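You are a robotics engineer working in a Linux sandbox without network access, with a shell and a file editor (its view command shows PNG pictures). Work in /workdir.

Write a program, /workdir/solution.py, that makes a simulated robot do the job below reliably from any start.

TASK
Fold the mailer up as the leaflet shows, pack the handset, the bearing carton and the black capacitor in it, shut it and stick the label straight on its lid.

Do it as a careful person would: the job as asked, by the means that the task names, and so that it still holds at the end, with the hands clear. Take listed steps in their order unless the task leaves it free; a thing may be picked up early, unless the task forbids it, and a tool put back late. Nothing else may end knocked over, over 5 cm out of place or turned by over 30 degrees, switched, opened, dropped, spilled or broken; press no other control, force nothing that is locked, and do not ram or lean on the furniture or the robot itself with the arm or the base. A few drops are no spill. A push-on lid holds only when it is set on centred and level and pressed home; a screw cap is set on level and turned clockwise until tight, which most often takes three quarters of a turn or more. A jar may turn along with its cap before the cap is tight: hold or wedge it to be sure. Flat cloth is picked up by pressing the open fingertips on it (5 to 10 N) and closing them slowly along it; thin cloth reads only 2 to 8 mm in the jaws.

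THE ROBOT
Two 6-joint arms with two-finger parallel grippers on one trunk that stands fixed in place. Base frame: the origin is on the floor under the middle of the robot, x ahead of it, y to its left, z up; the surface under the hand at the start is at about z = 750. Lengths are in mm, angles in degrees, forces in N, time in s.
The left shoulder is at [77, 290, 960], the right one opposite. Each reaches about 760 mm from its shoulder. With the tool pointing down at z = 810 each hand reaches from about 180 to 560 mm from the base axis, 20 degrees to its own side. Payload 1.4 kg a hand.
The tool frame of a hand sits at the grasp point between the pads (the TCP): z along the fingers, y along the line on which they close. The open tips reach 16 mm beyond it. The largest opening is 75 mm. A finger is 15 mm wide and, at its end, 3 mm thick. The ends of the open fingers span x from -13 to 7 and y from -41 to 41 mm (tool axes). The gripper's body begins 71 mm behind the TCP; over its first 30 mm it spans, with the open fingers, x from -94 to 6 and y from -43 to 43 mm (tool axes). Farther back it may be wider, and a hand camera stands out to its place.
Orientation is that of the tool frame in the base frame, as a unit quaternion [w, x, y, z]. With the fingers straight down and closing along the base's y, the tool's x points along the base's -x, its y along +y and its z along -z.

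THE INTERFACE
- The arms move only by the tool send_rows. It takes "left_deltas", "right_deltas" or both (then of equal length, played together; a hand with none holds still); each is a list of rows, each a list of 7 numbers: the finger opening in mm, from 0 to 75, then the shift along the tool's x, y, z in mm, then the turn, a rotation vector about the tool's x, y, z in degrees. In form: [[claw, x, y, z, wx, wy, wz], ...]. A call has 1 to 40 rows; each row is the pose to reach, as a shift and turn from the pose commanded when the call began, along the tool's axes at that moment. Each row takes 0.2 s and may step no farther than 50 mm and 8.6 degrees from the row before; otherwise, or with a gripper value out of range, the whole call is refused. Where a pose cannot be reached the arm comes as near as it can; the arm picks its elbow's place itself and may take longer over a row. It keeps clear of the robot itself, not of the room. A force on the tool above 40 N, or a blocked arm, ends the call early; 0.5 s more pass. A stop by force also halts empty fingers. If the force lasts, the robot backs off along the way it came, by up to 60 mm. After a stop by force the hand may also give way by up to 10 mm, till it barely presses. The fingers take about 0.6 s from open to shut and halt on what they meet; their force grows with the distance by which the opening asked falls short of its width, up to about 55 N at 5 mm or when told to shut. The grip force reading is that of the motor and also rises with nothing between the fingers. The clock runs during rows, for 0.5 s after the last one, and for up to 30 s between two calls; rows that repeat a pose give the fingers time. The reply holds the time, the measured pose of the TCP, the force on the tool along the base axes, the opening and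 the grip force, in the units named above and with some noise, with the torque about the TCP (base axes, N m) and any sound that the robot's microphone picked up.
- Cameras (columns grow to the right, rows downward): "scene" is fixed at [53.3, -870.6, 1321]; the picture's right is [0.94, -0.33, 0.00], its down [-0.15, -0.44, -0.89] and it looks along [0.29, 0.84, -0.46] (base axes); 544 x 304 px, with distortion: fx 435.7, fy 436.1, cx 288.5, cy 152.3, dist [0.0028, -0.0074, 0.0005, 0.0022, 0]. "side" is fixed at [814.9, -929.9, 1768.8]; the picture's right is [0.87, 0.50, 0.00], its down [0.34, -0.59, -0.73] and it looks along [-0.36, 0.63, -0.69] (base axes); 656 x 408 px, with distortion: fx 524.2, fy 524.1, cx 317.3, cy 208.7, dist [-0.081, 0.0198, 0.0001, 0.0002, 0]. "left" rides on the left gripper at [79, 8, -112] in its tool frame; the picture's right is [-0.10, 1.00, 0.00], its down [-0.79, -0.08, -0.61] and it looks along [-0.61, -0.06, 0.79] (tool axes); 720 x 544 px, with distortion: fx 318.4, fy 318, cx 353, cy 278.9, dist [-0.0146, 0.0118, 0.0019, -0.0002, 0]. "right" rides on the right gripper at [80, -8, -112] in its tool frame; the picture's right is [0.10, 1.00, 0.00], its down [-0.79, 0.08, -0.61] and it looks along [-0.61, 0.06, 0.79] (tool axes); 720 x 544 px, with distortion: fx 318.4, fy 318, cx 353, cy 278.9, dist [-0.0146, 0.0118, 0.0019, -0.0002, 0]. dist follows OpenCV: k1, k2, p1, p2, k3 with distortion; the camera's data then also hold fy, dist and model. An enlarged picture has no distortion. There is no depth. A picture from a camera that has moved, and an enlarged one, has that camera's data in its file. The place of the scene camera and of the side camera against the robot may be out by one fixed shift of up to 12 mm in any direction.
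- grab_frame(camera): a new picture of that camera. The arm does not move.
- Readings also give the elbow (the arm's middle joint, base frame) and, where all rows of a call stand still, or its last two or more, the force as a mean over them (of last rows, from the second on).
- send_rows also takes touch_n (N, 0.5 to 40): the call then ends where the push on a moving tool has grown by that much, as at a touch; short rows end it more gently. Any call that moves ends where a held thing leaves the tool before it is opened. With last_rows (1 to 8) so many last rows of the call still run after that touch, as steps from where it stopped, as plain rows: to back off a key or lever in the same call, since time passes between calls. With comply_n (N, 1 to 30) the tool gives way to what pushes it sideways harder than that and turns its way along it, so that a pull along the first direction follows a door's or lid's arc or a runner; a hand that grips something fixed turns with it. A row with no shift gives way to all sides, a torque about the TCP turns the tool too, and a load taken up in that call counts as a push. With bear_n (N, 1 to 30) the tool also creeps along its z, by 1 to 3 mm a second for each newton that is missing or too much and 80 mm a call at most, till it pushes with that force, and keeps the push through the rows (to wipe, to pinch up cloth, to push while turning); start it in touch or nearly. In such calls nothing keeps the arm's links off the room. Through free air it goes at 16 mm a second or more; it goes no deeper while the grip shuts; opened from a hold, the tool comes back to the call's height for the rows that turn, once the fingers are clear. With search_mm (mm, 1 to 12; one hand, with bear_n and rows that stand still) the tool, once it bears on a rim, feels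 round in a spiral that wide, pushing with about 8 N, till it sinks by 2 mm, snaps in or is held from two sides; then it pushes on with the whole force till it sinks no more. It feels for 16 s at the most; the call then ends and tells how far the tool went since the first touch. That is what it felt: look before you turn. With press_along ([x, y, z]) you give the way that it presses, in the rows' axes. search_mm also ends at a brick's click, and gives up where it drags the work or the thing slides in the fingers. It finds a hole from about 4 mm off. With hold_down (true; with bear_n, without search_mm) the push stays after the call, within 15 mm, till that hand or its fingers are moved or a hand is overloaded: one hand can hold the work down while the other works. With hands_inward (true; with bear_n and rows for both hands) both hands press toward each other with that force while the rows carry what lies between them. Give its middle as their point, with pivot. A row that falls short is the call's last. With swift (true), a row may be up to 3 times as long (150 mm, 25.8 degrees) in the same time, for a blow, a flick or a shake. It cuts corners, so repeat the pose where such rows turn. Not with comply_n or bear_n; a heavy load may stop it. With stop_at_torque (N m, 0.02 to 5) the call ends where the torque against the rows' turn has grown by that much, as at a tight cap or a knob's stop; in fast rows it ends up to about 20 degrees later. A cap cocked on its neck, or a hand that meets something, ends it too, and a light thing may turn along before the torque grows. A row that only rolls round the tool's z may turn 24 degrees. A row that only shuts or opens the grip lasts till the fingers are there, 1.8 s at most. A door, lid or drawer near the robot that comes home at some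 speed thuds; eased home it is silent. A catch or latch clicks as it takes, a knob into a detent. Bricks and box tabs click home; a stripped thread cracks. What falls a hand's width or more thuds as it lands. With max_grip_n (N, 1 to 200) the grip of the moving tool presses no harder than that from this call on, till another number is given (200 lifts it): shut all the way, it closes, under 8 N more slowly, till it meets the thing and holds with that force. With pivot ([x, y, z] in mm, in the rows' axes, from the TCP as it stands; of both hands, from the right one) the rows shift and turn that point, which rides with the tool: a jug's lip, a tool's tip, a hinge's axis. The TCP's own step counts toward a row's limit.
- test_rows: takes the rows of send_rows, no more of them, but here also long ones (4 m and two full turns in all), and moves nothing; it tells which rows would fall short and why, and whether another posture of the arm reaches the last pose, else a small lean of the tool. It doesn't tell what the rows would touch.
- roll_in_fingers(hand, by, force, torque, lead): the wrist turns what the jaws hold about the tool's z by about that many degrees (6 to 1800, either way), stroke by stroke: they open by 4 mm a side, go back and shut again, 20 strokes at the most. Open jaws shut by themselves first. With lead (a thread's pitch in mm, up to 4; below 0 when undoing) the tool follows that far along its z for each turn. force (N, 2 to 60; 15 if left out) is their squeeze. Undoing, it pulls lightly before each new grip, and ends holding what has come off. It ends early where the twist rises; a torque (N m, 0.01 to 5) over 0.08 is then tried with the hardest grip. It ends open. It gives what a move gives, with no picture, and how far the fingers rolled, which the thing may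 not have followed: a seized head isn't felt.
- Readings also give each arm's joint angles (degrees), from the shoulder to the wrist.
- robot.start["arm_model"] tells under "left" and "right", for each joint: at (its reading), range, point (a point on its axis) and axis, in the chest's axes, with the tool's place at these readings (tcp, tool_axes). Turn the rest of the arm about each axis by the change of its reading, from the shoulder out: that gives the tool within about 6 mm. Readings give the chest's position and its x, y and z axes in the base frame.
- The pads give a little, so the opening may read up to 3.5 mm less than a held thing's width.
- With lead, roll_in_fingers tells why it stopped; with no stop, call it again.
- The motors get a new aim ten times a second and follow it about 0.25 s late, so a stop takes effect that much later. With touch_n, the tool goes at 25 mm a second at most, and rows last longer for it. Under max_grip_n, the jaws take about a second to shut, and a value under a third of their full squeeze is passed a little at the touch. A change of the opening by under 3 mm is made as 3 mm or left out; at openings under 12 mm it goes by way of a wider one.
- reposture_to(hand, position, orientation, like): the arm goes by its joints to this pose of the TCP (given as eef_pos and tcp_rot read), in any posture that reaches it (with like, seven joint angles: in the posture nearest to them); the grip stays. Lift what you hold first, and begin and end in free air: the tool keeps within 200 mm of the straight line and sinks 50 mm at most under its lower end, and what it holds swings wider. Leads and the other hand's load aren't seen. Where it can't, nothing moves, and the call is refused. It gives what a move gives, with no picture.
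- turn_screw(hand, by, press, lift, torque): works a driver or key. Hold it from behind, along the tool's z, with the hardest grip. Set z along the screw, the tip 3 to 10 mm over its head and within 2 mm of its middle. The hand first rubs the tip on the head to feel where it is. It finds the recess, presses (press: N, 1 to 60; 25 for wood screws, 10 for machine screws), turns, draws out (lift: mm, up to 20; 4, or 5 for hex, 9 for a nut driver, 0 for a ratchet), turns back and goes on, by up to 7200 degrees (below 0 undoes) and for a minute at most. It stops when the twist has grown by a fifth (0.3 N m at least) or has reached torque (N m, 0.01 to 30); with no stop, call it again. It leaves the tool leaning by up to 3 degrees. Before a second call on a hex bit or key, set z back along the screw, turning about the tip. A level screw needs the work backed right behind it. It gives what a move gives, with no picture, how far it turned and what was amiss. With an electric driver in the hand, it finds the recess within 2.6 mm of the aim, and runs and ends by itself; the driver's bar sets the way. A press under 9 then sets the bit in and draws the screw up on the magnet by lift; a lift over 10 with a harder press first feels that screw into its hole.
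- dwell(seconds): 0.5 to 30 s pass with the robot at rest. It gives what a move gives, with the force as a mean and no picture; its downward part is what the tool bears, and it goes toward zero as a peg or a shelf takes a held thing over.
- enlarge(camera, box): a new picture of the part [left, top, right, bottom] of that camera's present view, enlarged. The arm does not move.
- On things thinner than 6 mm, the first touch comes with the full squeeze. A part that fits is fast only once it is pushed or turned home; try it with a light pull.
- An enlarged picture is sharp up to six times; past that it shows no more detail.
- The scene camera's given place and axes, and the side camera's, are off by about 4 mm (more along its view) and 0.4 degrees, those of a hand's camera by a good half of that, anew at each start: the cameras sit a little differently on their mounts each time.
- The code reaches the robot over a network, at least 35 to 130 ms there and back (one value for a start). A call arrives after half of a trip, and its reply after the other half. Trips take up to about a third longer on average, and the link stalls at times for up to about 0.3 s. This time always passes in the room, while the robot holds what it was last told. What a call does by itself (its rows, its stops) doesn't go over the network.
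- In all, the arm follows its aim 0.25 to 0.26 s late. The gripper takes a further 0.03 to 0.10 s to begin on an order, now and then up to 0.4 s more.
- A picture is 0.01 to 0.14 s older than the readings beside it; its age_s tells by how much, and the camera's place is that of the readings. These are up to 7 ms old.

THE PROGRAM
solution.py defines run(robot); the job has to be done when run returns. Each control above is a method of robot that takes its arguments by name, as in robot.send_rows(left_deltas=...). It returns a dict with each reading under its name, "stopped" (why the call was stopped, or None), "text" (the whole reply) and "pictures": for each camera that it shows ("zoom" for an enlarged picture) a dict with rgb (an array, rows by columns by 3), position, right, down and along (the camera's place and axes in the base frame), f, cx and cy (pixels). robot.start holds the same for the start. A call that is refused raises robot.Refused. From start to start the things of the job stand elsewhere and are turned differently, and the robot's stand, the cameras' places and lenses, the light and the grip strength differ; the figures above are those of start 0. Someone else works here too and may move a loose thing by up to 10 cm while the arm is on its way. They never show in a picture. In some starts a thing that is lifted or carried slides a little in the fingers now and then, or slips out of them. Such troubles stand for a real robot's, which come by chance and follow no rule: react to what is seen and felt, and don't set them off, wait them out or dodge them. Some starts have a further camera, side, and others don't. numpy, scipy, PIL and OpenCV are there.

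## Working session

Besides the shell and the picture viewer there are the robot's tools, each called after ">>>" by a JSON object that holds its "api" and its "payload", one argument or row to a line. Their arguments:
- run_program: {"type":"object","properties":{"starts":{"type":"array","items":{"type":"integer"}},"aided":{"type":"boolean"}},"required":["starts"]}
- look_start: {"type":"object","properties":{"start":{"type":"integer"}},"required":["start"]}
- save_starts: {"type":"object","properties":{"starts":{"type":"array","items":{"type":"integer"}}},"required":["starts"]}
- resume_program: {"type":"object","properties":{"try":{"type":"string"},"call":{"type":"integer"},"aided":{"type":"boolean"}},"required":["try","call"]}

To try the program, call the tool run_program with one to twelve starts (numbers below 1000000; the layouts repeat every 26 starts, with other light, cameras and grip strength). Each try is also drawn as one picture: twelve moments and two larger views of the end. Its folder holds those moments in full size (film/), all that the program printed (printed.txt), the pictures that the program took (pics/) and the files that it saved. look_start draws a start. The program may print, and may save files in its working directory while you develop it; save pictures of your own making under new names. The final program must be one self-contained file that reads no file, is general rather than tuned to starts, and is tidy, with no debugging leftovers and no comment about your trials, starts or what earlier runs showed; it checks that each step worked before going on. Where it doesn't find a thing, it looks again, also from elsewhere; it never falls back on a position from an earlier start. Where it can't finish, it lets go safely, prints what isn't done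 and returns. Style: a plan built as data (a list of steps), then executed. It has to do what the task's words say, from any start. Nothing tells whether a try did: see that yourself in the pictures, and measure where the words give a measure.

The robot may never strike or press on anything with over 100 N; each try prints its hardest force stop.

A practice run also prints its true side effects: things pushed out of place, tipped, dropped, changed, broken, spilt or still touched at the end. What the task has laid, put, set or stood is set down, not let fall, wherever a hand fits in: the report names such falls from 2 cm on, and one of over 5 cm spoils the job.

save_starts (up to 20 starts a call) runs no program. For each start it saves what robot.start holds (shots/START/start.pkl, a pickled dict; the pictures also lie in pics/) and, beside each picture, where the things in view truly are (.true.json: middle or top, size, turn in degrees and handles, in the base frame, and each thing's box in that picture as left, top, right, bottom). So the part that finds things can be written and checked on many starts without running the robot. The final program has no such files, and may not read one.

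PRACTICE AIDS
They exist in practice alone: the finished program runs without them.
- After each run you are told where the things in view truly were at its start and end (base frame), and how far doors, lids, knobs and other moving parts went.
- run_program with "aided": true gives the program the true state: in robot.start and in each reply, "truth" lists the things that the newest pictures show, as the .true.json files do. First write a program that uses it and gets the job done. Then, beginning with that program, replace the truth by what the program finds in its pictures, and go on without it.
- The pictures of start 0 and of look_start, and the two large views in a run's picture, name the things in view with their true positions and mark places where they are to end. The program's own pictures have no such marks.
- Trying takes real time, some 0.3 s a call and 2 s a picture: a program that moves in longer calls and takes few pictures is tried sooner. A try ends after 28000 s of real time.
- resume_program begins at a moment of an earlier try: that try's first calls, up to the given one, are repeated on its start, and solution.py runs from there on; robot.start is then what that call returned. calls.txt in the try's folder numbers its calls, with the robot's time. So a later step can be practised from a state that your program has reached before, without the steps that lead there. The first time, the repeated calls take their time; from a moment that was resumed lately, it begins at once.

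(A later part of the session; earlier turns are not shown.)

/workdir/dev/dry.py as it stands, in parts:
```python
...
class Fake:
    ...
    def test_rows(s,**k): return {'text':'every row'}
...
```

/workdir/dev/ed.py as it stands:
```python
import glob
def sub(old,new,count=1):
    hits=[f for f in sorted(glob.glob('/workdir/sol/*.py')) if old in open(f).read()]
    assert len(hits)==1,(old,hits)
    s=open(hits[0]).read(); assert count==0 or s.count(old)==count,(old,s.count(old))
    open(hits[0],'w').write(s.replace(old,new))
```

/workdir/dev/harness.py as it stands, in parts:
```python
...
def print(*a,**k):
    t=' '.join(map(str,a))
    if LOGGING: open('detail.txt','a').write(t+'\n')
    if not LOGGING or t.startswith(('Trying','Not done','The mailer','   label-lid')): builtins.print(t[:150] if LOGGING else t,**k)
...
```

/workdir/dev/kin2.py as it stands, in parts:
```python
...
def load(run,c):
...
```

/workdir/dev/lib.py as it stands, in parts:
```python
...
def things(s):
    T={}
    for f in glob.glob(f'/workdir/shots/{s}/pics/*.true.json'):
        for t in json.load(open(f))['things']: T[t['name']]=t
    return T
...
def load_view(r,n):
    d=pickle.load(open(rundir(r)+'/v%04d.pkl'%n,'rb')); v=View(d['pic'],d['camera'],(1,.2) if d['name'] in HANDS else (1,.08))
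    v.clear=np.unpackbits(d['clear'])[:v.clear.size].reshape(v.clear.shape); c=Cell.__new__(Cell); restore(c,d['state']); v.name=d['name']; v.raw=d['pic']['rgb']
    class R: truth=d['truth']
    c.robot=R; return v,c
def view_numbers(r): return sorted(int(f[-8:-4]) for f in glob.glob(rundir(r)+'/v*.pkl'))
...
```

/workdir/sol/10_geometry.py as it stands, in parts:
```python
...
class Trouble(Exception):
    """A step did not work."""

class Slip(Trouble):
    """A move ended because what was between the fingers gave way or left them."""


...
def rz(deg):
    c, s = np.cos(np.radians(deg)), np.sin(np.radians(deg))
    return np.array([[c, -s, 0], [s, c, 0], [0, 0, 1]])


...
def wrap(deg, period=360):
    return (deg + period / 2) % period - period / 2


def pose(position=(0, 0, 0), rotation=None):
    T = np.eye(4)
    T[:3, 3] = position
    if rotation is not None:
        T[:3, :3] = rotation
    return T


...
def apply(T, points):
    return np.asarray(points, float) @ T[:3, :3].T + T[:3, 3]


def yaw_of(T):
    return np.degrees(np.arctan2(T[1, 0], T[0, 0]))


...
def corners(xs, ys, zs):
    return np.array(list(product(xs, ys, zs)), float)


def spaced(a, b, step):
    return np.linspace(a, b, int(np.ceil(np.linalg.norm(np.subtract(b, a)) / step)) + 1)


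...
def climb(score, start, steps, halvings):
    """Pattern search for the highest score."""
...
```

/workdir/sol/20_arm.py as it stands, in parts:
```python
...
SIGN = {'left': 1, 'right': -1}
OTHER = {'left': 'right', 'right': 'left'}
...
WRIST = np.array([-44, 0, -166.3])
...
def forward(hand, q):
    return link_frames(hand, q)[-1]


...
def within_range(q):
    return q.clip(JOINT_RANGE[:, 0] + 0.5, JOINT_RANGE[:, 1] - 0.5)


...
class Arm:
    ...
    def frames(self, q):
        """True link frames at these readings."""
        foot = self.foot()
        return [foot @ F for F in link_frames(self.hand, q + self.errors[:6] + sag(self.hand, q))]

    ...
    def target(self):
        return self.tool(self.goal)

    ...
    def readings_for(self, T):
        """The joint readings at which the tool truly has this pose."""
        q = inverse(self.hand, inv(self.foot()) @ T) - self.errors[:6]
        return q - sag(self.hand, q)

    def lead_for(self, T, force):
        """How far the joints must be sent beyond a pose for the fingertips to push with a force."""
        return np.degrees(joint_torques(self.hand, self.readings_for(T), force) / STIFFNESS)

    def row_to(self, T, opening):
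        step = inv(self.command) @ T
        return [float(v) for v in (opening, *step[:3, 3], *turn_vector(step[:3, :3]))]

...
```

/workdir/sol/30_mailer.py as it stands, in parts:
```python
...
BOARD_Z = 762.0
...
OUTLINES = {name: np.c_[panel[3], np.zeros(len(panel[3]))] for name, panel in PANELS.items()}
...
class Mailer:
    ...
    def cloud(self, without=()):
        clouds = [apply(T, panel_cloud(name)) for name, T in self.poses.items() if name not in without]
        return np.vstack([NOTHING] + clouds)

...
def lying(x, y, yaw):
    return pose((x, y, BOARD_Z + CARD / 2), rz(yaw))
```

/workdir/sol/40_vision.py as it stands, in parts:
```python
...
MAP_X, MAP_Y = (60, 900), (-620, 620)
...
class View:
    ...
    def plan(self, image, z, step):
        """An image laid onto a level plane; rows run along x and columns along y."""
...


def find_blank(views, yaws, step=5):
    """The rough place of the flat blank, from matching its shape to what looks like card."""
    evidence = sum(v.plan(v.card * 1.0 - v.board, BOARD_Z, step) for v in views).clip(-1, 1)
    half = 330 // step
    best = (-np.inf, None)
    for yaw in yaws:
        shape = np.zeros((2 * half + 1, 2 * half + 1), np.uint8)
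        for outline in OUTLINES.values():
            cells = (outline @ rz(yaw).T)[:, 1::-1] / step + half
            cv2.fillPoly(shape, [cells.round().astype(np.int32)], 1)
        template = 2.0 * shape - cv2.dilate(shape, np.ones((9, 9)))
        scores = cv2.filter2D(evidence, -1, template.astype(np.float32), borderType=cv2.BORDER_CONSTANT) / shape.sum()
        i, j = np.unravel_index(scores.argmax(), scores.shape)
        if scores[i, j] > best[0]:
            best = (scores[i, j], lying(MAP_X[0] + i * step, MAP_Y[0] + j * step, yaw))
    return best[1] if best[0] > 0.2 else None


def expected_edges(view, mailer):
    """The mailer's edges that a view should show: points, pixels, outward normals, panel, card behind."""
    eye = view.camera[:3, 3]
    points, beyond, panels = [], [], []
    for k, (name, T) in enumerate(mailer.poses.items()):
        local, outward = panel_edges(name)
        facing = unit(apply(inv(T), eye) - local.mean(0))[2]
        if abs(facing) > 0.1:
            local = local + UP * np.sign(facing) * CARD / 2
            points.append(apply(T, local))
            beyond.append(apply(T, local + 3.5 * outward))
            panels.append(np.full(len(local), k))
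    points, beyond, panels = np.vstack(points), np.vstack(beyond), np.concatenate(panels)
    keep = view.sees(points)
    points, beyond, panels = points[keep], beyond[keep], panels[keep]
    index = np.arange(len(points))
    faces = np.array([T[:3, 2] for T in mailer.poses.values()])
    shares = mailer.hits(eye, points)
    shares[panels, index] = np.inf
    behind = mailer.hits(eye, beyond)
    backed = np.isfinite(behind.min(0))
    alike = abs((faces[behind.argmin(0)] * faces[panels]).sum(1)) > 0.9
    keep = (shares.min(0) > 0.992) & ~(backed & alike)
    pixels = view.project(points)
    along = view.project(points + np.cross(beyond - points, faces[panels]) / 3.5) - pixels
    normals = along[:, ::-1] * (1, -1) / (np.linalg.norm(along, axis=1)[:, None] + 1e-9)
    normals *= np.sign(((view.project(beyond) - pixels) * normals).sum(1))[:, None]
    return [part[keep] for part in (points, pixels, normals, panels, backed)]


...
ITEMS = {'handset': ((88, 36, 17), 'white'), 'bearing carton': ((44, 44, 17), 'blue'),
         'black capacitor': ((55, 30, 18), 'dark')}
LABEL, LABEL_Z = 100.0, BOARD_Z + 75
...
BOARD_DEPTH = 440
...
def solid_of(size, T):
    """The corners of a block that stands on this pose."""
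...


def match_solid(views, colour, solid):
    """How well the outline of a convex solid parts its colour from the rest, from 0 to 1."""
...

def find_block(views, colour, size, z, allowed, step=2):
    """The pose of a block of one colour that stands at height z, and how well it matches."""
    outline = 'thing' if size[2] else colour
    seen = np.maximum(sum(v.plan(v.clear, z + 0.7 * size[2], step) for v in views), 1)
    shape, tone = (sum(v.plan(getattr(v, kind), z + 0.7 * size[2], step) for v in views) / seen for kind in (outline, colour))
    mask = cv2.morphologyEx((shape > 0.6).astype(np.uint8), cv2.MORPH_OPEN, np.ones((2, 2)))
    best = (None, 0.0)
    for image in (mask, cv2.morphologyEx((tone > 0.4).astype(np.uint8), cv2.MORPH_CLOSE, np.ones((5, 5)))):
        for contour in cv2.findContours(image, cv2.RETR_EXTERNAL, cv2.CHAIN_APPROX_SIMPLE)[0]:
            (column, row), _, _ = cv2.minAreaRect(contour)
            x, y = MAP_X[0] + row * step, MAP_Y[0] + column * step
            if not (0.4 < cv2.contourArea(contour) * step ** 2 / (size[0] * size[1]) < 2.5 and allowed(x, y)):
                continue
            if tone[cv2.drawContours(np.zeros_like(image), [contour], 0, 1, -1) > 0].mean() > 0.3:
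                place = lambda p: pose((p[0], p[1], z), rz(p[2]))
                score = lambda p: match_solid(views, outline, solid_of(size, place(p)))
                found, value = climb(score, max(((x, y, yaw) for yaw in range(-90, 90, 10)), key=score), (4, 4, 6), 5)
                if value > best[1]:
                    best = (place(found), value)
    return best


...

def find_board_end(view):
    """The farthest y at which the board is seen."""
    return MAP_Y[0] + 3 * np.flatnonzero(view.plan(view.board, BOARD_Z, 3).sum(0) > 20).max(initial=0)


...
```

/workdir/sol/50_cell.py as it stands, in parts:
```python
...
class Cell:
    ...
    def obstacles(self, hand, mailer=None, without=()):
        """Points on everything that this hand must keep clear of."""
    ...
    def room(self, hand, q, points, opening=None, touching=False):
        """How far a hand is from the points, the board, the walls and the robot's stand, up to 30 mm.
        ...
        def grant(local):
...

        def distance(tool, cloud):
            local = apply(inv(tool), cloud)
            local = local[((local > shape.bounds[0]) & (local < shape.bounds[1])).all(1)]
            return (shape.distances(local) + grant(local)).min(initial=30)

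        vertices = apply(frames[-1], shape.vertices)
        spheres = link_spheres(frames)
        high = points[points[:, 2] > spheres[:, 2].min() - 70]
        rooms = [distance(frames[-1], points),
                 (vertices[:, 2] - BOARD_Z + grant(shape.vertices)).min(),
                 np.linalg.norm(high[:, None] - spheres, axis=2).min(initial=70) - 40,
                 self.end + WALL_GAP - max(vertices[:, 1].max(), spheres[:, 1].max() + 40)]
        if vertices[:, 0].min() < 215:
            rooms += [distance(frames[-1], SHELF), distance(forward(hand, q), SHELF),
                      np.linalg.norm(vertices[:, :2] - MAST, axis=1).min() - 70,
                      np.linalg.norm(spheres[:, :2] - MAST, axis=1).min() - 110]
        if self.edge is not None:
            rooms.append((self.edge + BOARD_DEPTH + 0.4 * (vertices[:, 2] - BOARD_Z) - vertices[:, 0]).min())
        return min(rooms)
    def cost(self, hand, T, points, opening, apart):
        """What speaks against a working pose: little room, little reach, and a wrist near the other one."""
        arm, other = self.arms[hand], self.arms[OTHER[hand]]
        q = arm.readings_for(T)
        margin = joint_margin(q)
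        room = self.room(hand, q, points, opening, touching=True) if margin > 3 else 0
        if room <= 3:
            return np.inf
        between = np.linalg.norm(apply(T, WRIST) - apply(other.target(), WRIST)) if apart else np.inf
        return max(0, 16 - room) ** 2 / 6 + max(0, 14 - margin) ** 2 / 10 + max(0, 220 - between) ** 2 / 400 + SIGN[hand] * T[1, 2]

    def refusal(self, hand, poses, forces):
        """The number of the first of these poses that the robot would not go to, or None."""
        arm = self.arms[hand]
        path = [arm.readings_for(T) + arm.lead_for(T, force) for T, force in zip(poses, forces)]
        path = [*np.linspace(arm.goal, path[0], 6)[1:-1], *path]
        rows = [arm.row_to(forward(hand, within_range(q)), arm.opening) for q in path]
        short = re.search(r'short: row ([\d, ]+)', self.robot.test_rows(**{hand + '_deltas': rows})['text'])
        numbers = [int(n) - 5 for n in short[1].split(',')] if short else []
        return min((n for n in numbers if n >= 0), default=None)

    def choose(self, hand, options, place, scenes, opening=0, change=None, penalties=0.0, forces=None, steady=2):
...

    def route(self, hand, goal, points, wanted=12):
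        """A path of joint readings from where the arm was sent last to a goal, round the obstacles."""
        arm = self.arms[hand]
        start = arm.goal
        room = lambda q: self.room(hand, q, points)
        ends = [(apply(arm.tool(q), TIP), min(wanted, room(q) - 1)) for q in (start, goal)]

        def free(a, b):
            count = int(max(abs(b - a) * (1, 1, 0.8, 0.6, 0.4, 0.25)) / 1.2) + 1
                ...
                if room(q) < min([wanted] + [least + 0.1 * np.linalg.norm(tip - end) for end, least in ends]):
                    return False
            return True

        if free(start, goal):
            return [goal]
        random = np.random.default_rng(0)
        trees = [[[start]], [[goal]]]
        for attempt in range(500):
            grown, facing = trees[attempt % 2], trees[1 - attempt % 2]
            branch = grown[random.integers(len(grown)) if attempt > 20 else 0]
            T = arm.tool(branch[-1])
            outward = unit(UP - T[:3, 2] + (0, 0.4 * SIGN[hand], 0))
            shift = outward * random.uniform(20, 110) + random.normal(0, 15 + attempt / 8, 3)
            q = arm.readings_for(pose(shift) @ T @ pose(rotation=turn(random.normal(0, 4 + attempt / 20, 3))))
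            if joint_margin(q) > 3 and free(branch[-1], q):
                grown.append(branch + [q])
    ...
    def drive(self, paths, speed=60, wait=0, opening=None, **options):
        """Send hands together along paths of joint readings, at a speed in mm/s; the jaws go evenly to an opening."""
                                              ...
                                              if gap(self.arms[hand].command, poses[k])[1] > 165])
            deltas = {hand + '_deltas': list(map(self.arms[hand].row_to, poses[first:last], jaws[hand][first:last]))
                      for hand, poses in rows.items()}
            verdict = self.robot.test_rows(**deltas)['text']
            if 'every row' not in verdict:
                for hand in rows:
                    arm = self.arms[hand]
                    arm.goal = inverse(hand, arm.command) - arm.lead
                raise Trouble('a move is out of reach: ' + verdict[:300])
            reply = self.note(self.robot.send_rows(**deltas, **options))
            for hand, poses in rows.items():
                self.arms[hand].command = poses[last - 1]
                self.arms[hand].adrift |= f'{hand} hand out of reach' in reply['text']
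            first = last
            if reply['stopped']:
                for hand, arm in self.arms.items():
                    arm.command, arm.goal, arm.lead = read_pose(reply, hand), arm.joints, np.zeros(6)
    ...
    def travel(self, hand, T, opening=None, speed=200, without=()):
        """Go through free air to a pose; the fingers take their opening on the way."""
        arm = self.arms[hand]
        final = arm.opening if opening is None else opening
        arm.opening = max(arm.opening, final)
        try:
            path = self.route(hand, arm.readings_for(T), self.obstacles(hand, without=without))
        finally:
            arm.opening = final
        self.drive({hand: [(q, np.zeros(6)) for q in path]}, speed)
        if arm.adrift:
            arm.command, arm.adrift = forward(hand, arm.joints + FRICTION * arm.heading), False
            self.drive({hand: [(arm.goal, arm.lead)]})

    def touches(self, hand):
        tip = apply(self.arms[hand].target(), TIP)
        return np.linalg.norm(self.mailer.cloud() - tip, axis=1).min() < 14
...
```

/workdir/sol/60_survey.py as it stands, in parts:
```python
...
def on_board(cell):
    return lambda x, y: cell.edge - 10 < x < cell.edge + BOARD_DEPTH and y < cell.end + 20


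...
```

```bash
cd /workdir && cat > dev/e11.py <<'E'
exec(open('/workdir/dev/ed.py').read())
# ---- room, cost, refusal
sub("""        rooms = [distance(frames[-1], points),
                 (vertices[:, 2] - BOARD_Z + grant(shape.vertices)).min(),
""","""        heights = vertices[:, 2] - BOARD_Z
        rooms = [distance(frames[-1], points),
                 (heights + grant(shape.vertices) * (heights > -0.5) - 14 * touching * (heights <= -0.5)).min(),
""")
sub("""        room = self.room(hand, q, points, opening, touching=True) if margin > 3 else 0
        if room <= 3:
            return np.inf
        between = np.linalg.norm(apply(T, WRIST) - apply(other.target(), WRIST)) if apart else np.inf
        return max(0, 16 - room) ** 2 / 6 + max(0, 14 - margin) ** 2 / 10 + max(0, 220 - between) ** 2 / 400 + SIGN[hand] * T[1, 2]
""","""        room = self.room(hand, q, points, opening, touching=True) if margin > 3 else -np.inf
        if room < -3:
            return np.inf
        between = np.linalg.norm(apply(T, WRIST) - apply(other.target(), WRIST)) if apart else np.inf
        lacks = np.clip([16 - room, 5 - room, 14 - margin, 220 - between], 0, None)
        return lacks ** 2 @ (1 / 6, 3, 1 / 10, 1 / 400) + SIGN[hand] * T[1, 2]
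""")
sub("""        path = [arm.readings_for(T) + arm.lead_for(T, force) for T, force in zip(poses, forces)]
        path = [*np.linspace(arm.goal, path[0], 6)[1:-1], *path]
        rows = [arm.row_to(forward(hand, within_range(q)), arm.opening) for q in path]
        short = re.search(r'short: row ([\\d, ]+)', self.robot.test_rows(**{hand + '_deltas': rows})['text'])
        numbers = [int(n) - 5 for n in short[1].split(',')] if short else []
        return min((n for n in numbers if n >= 0), default=None)
""","""        try:
            way = np.array([arm.goal, *self.route(hand, arm.readings_for(poses[0]), self.arms[OTHER[hand]].cloud(), tries=80)])
        except Trouble:
            return 0
        path = [*np.array([np.interp(np.linspace(0, len(way) - 1, 21), range(len(way)), joint) for joint in way.T]).T[1:],
                *(arm.readings_for(T) + arm.lead_for(T, force) for T, force in zip(poses, forces))]
        rows = [arm.row_to(forward(hand, within_range(q)), 0) for q in path]
        short = re.search(r'short: row (\\d+)', self.robot.test_rows(**{hand + '_deltas': rows})['text'])
        return short and max(0, int(short[1]) - 21)
""")
sub("def route(self, hand, goal, points, wanted=12):","def route(self, hand, goal, points, wanted=12, tries=500):")
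sub("for attempt in range(500):","for attempt in range(tries):")
sub("""        final = arm.opening if opening is None else opening
        arm.opening = max(arm.opening, final)
        try:
            path = self.route(hand, arm.readings_for(T), self.obstacles(hand, without=without))
        finally:
            arm.opening = final
        self.drive({hand: [(q, np.zeros(6)) for q in path]}, speed)
""","""        final = arm.opening if opening is None else opening
        widest = max(arm.opening, final)
        for wanted in (12, 28):
            try:
                arm.opening = widest
                path = self.route(hand, arm.readings_for(T), self.obstacles(hand, without=without), wanted)
                arm.opening = final
                self.drive({hand: [(q, np.zeros(6)) for q in path]}, speed)
                break
            except OutOfReach:
                if wanted > 12:
                    raise
""")
sub("raise Trouble('a move is out of reach: ' + verdict[:300])","raise OutOfReach(verdict[:300])")
sub('''class Slip(Trouble):''','''class OutOfReach(Trouble):
    """The robot would not make a move."""


class Slip(Trouble):''')
# ---- finding blocks by their shape
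s=open('/workdir/sol/40_vision.py').read()
a=s.index('def find_blank('); b=s.index('def expected_edges(')
s=s[:a]+'''def match_outlines(evidence, step, outlines, yaws, rim):
    """Where on a plan the outlines cover most evidence, with least on a rim around them: score, x, y and yaw."""
    half = int((max(np.linalg.norm(outline, axis=1).max() for outline in outlines) + rim) / step) + 2
    matches = []
    for yaw in yaws:
        shape = np.zeros((2 * half + 1, 2 * half + 1), np.uint8)
        for outline in outlines:
            cells = (outline @ rz(yaw).T)[:, 1::-1] / step + half
            cv2.fillPoly(shape, [cells.round().astype(np.int32)], 1)
        template = 2.0 * shape - cv2.dilate(shape, np.ones((2 * (rim // step) + 1,) * 2))
        scores = cv2.filter2D(evidence, -1, template.astype(np.float32), borderType=cv2.BORDER_CONSTANT) / shape.sum()
        i, j = np.unravel_index(scores.argmax(), scores.shape)
        matches.append((scores[i, j], MAP_X[0] + i * step, MAP_Y[0] + j * step, yaw))
    return max(matches)


def find_blank(views, yaws, step=5):
    """The rough place of the flat blank, from matching its shape to what looks like card."""
    evidence = sum(v.plan(v.card * 1.0 - v.board, BOARD_Z, step) for v in views).clip(-1, 1)
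    score, *place = match_outlines(evidence, step, OUTLINES.values(), yaws, 20)
    return lying(*place) if score > 0.2 else None


'''+s[b:]
a=s.index('def find_block('); b=s.index('def find_board_end(')
s=s[:a]+'''def find_block(views, colour, size, z, allowed, step=3):
    """The pose of a block of one colour that stands at height z, and how well it matches."""
    top = z + 0.8 * size[2]
    seen = np.maximum(sum(v.plan(v.clear, top, step) for v in views), 1)
    tone, other = (sum(v.plan(image(v), top, step) for v in views) / seen
                   for image in (lambda v: getattr(v, colour), lambda v: v.board | v.card))
    evidence = np.where(allowed(*np.meshgrid(np.arange(*MAP_X, step), np.arange(*MAP_Y, step), indexing='ij')), tone, 0) - other / 3
    outline = corners((-size[0] / 2, size[0] / 2), (-size[1] / 2, size[1] / 2), (0,))[[0, 1, 3, 2]]
    best = (None, 0.0)
    for _ in range(3):
        score, x, y, yaw = match_outlines(evidence, step, [outline], range(-90, 90, 10), 12)
        spot = round((y - MAP_Y[0]) / step), round((x - MAP_X[0]) / step)
        covered = cv2.circle(np.zeros(tone.shape, np.uint8), spot, round(size[1] / 2 / step), 1, -1) > 0
        evidence[covered] = -1
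        if allowed(x, y) and tone[covered].mean() > 0.25:
            T, match = refind_block(views, size, pose((x, y, z), rz(yaw)), 'thing' if size[2] else colour, 6)
            best = max(best, (T, match), key=lambda found: found[1])
    return best


def refind_block(views, size, T, colour='thing', doubt=16):
    """The pose of a block that is about where it should be, and how well it matches."""
    place = lambda p: T @ pose((p[0], p[1], 0), rz(p[2]))
    score = lambda p: match_solid(views, colour, solid_of(size, place(p)))
    shifts = spaced(-doubt, doubt, 8)
    found, value = climb(score, max(product(shifts, shifts, (-14, 0, 14)), key=score), (4, 4, 6), 5)
    return place(found), value


'''+s[b:]
open('/workdir/sol/40_vision.py','w').write(s)
sub("return lambda x, y: cell.edge - 10 < x < cell.edge + BOARD_DEPTH and y < cell.end + 20","return lambda x, y: (cell.edge - 10 < x) & (x < cell.edge + BOARD_DEPTH) & (y < cell.end + 10)")
E
python3 dev/e11.py && cat > dev/f5.py <<'E'
# regression: item and label finding on the survey views of earlier runs
exec(open('/workdir/dev/lib.py').read())
for d in sorted(glob.glob('/workdir/runs/07[67]_start*')):
    r=os.path.basename(d)
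    if not os.path.exists(d+'/ck02.pkl'): continue
    n0=pickle.load(open(d+'/ck02.pkl','rb'))['n']; n1=pickle.load(open(d+'/ck03.pkl','rb'))['n'] if os.path.exists(d+'/ck03.pkl') else 70
    V=[load_view(r,n) for n in view_numbers(r) if n0<n<=n1]; c=V[-1][1]; T=things(int(r.split('start')[1])); W=c.to_world
    c.edge=c.edge or 242; out=[]; t=time.time()
    L=[v for v,_ in V if v.name=='left']; R=[v for v,_ in V if v.name=='right']
    for vs in (L[:1],L[:2]):
      for n,(size,col) in ITEMS.items():
        P,m=find_block(vs,col,size,BOARD_Z,on_board(c))
        out.append('%s -'%n[:4] if P is None else '%s %.2f %.0f %.0f'%(n[:4],m,np.linalg.norm(P[:2,3]-apply(W,T[n]['centre'])[:2]),wrap(yaw_of(P)-T[n]['yaw'],90)))
      out.append('|')
    if R:
        P,m=find_block(R,'white',(100,100,0),LABEL_Z,on_board(c)); out.append('label %.2f %.0f %.0f'%(m,np.linalg.norm(P[:2,3]-apply(W,T['label']['centre'])[:2]),wrap(yaw_of(P),90)))
    print(r,*out,'%.1fs'%(time.time()-t))
E
OMP_NUM_THREADS=1 python3 dev/f5.py
```

```text
076_start12 hand 0.82 2 -1 bear 0.52 3 -1 blac 0.57 4 1 | hand 0.66 4 -1 bear 0.52 3 -1 blac 0.57 4 1 | label 0.86 5 0 2.9s
076_start2 hand 0.78 7 -0 bear - blac 0.32 431 24 | hand 0.75 4 0 bear 0.77 2 0 blac - | label 0.80 1 0 2.5s
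076_start22 hand 0.43 640 -22 bear 0.81 2 0 blac 0.69 4 1 | hand 0.81 1 -0 bear 0.78 1 -0 blac 0.73 4 -0 | label 0.78 2 0 2.7s
076_start3 hand 0.72 2 0 bear - blac 0.61 6 2 | hand 0.67 1 -0 bear - blac 0.50 5 -1 | label 0.83 2 0 2.6s
077_start0 hand 0.87 1 0 bear 0.84 1 0 blac 0.64 9 -1 | hand 0.83 1 0 bear 0.75 1 -0 blac 0.55 2 2 | label 0.83 1 0 2.7s
077_start1 hand 0.77 1 1 bear 0.54 6 -1 blac 0.81 1 -2 | hand 0.76 1 -1 bear 0.52 3 -1 blac 0.75 3 1 | label 0.89 1 0 2.7s
077_start11 hand 0.65 2 -1 bear 0.63 5 -0 blac 0.51 2 -8 | hand 0.62 2 -2 bear 0.66 2 -1 blac 0.77 3 -1 | label 0.88 1 -0 2.7s
077_start12 hand 0.80 4 -0 bear 0.44 7 -2 blac 0.46 5 7 | hand 0.64 2 0 bear 0.44 7 -2 blac 0.46 5 7 | label 0.83 5 0 2.6s
077_start17 hand 0.80 0 0 bear - blac 0.38 260 1 | hand 0.84 0 -2 bear 0.58 2 -0 blac 0.38 304 1 | label 0.80 1 -0 2.7s
077_start2 hand 0.78 4 0 bear - blac 0.39 454 23 | hand 0.78 4 0 bear - blac 0.39 454 23 | label 0.82 1 0 2.6s
077_start20 hand 0.82 1 -0 bear 0.76 1 -2 blac 0.40 3 0 | hand 0.79 1 -0 bear 0.69 3 -2 blac 0.40 3 0 | 2.2s
077_start22 hand 0.75 2 1 bear 0.81 2 -1 blac 0.67 5 -4 | hand 0.80 2 -1 bear 0.75 2 -1 blac 0.72 5 -1 | label 0.76 2 0 2.7s
077_start23 hand 0.86 1 -1 bear 0.67 2 -3 blac 0.71 2 -2 | hand 0.76 1 -1 bear 0.67 2 -3 blac 0.66 1 -1 | label 0.91 1 0 2.7s
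077_start3 hand 0.71 3 -0 bear 0.82 0 0 blac 0.61 5 -0 | hand 0.66 2 -0 bear 0.82 0 0 blac 0.51 3 -0 | label 0.86 0 0 2.6s
077_start5 hand 0.58 1 -1 bear 0.70 0 0 blac 0.79 1 0 | hand 0.58 1 -1 bear 0.70 0 0 blac 0.75 1 -0 | label 0.81 1 0 2.7s
077_start7 hand 0.64 3 -2 bear 0.88 2 0 blac 0.62 3 -0 | hand 0.55 1 -4 bear 0.80 2 1 blac 0.62 3 -0 | label 0.71 2 0 2.7s
```

```bash
cd /workdir && wc -l sol/*.py && ls dev exp && cat mk.py
```

```text
   154 sol/10_geometry.py
   197 sol/20_arm.py
   120 sol/30_mailer.py
   344 sol/40_vision.py
   369 sol/50_cell.py
   130 sol/60_survey.py
   256 sol/70_skills.py
   501 sol/80_fold.py
   178 sol/82_pack.py
   154 sol/84_shut.py
   142 sol/86_label.py
   113 sol/90_plan.py
  2658 total
dev:
arm0.py
col.py
d0.txt
d1.txt
dry.py
dry2.py
dryA.txt
dryB.txt
e1.py
e11.py
e2.py
ed.py
f1.py
f2.py
f3.py
f4.py
f5.py
ff.py
geo.py
harness.py
kin1.py
kin2.py
kin3.py
lg.py
lib.py
m.png
mont.py
n.png
pnp.py
pr.py
pr10.py
pr2.py
pr3.py
pr4.py
pr5.py
pr6.py
pr9.py
probe.pkl
probe.py
probe2.py
probe3.py
probe4.py
probe5.py
q.pkl
rect.py
shots.py
sph.pkl
sph0.pkl
sph1.pkl
sph9.pkl
st
stiff.py
summ.py
t1.py
t2.py
t3.py
t4.py
t5.py
t6.py
t7.py
t8.py
tips.py
tr.py
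v.py
z.py
zz.py

exp:
84_astride.py.txt
adrift.py
e1.py
e10.py
e11.py
e12.py
e13.py
e2.py
e20.py
e21.py
e22.py
e23.py
e24.py
e25.py
e3.py
e30.py
e4.py
e5.py
e6.py
e7.py
e8.py
e9.py
lablib.py
p1.py
probe.py
q.py
s1.py
"""mk.py [final] [stop=K] [from=RUNDIR:K] [extra.py ...] -> solution.py"""
import sys,glob,pickle,re
a=sys.argv[1:]; out='\n\n'.join(open(f).read() for f in sorted(glob.glob('/workdir/sol/*.py')))
if 'final' in a:
    out=''.join(l for l in out.splitlines(True) if not re.match(r"\s+(snap\(|tipinfo\(|report\(|print\('   )",l))
else:
    o=dict(x.split('=') for x in a if '=' in x); R=None
    if 'from' in o:
        r,k=o['from'].split(':'); R=(r,int(k)); f='/workdir/runs/%s/ck%02d.pkl'%R
        print('resume try',r,'call',pickle.load(open(f,'rb'))['n'])
    out+=open('/workdir/dev/harness.py').read()+'\nRESUME=%r\nSTOP=%s\nTRIES=%s\n'%(R,o.get('stop'),o.get('tries',2))
    for x in a:
        if x.endswith('.py'): out+=open(x).read()
compile(out,'s','exec'); open('/workdir/solution.py','w').write(out)
```

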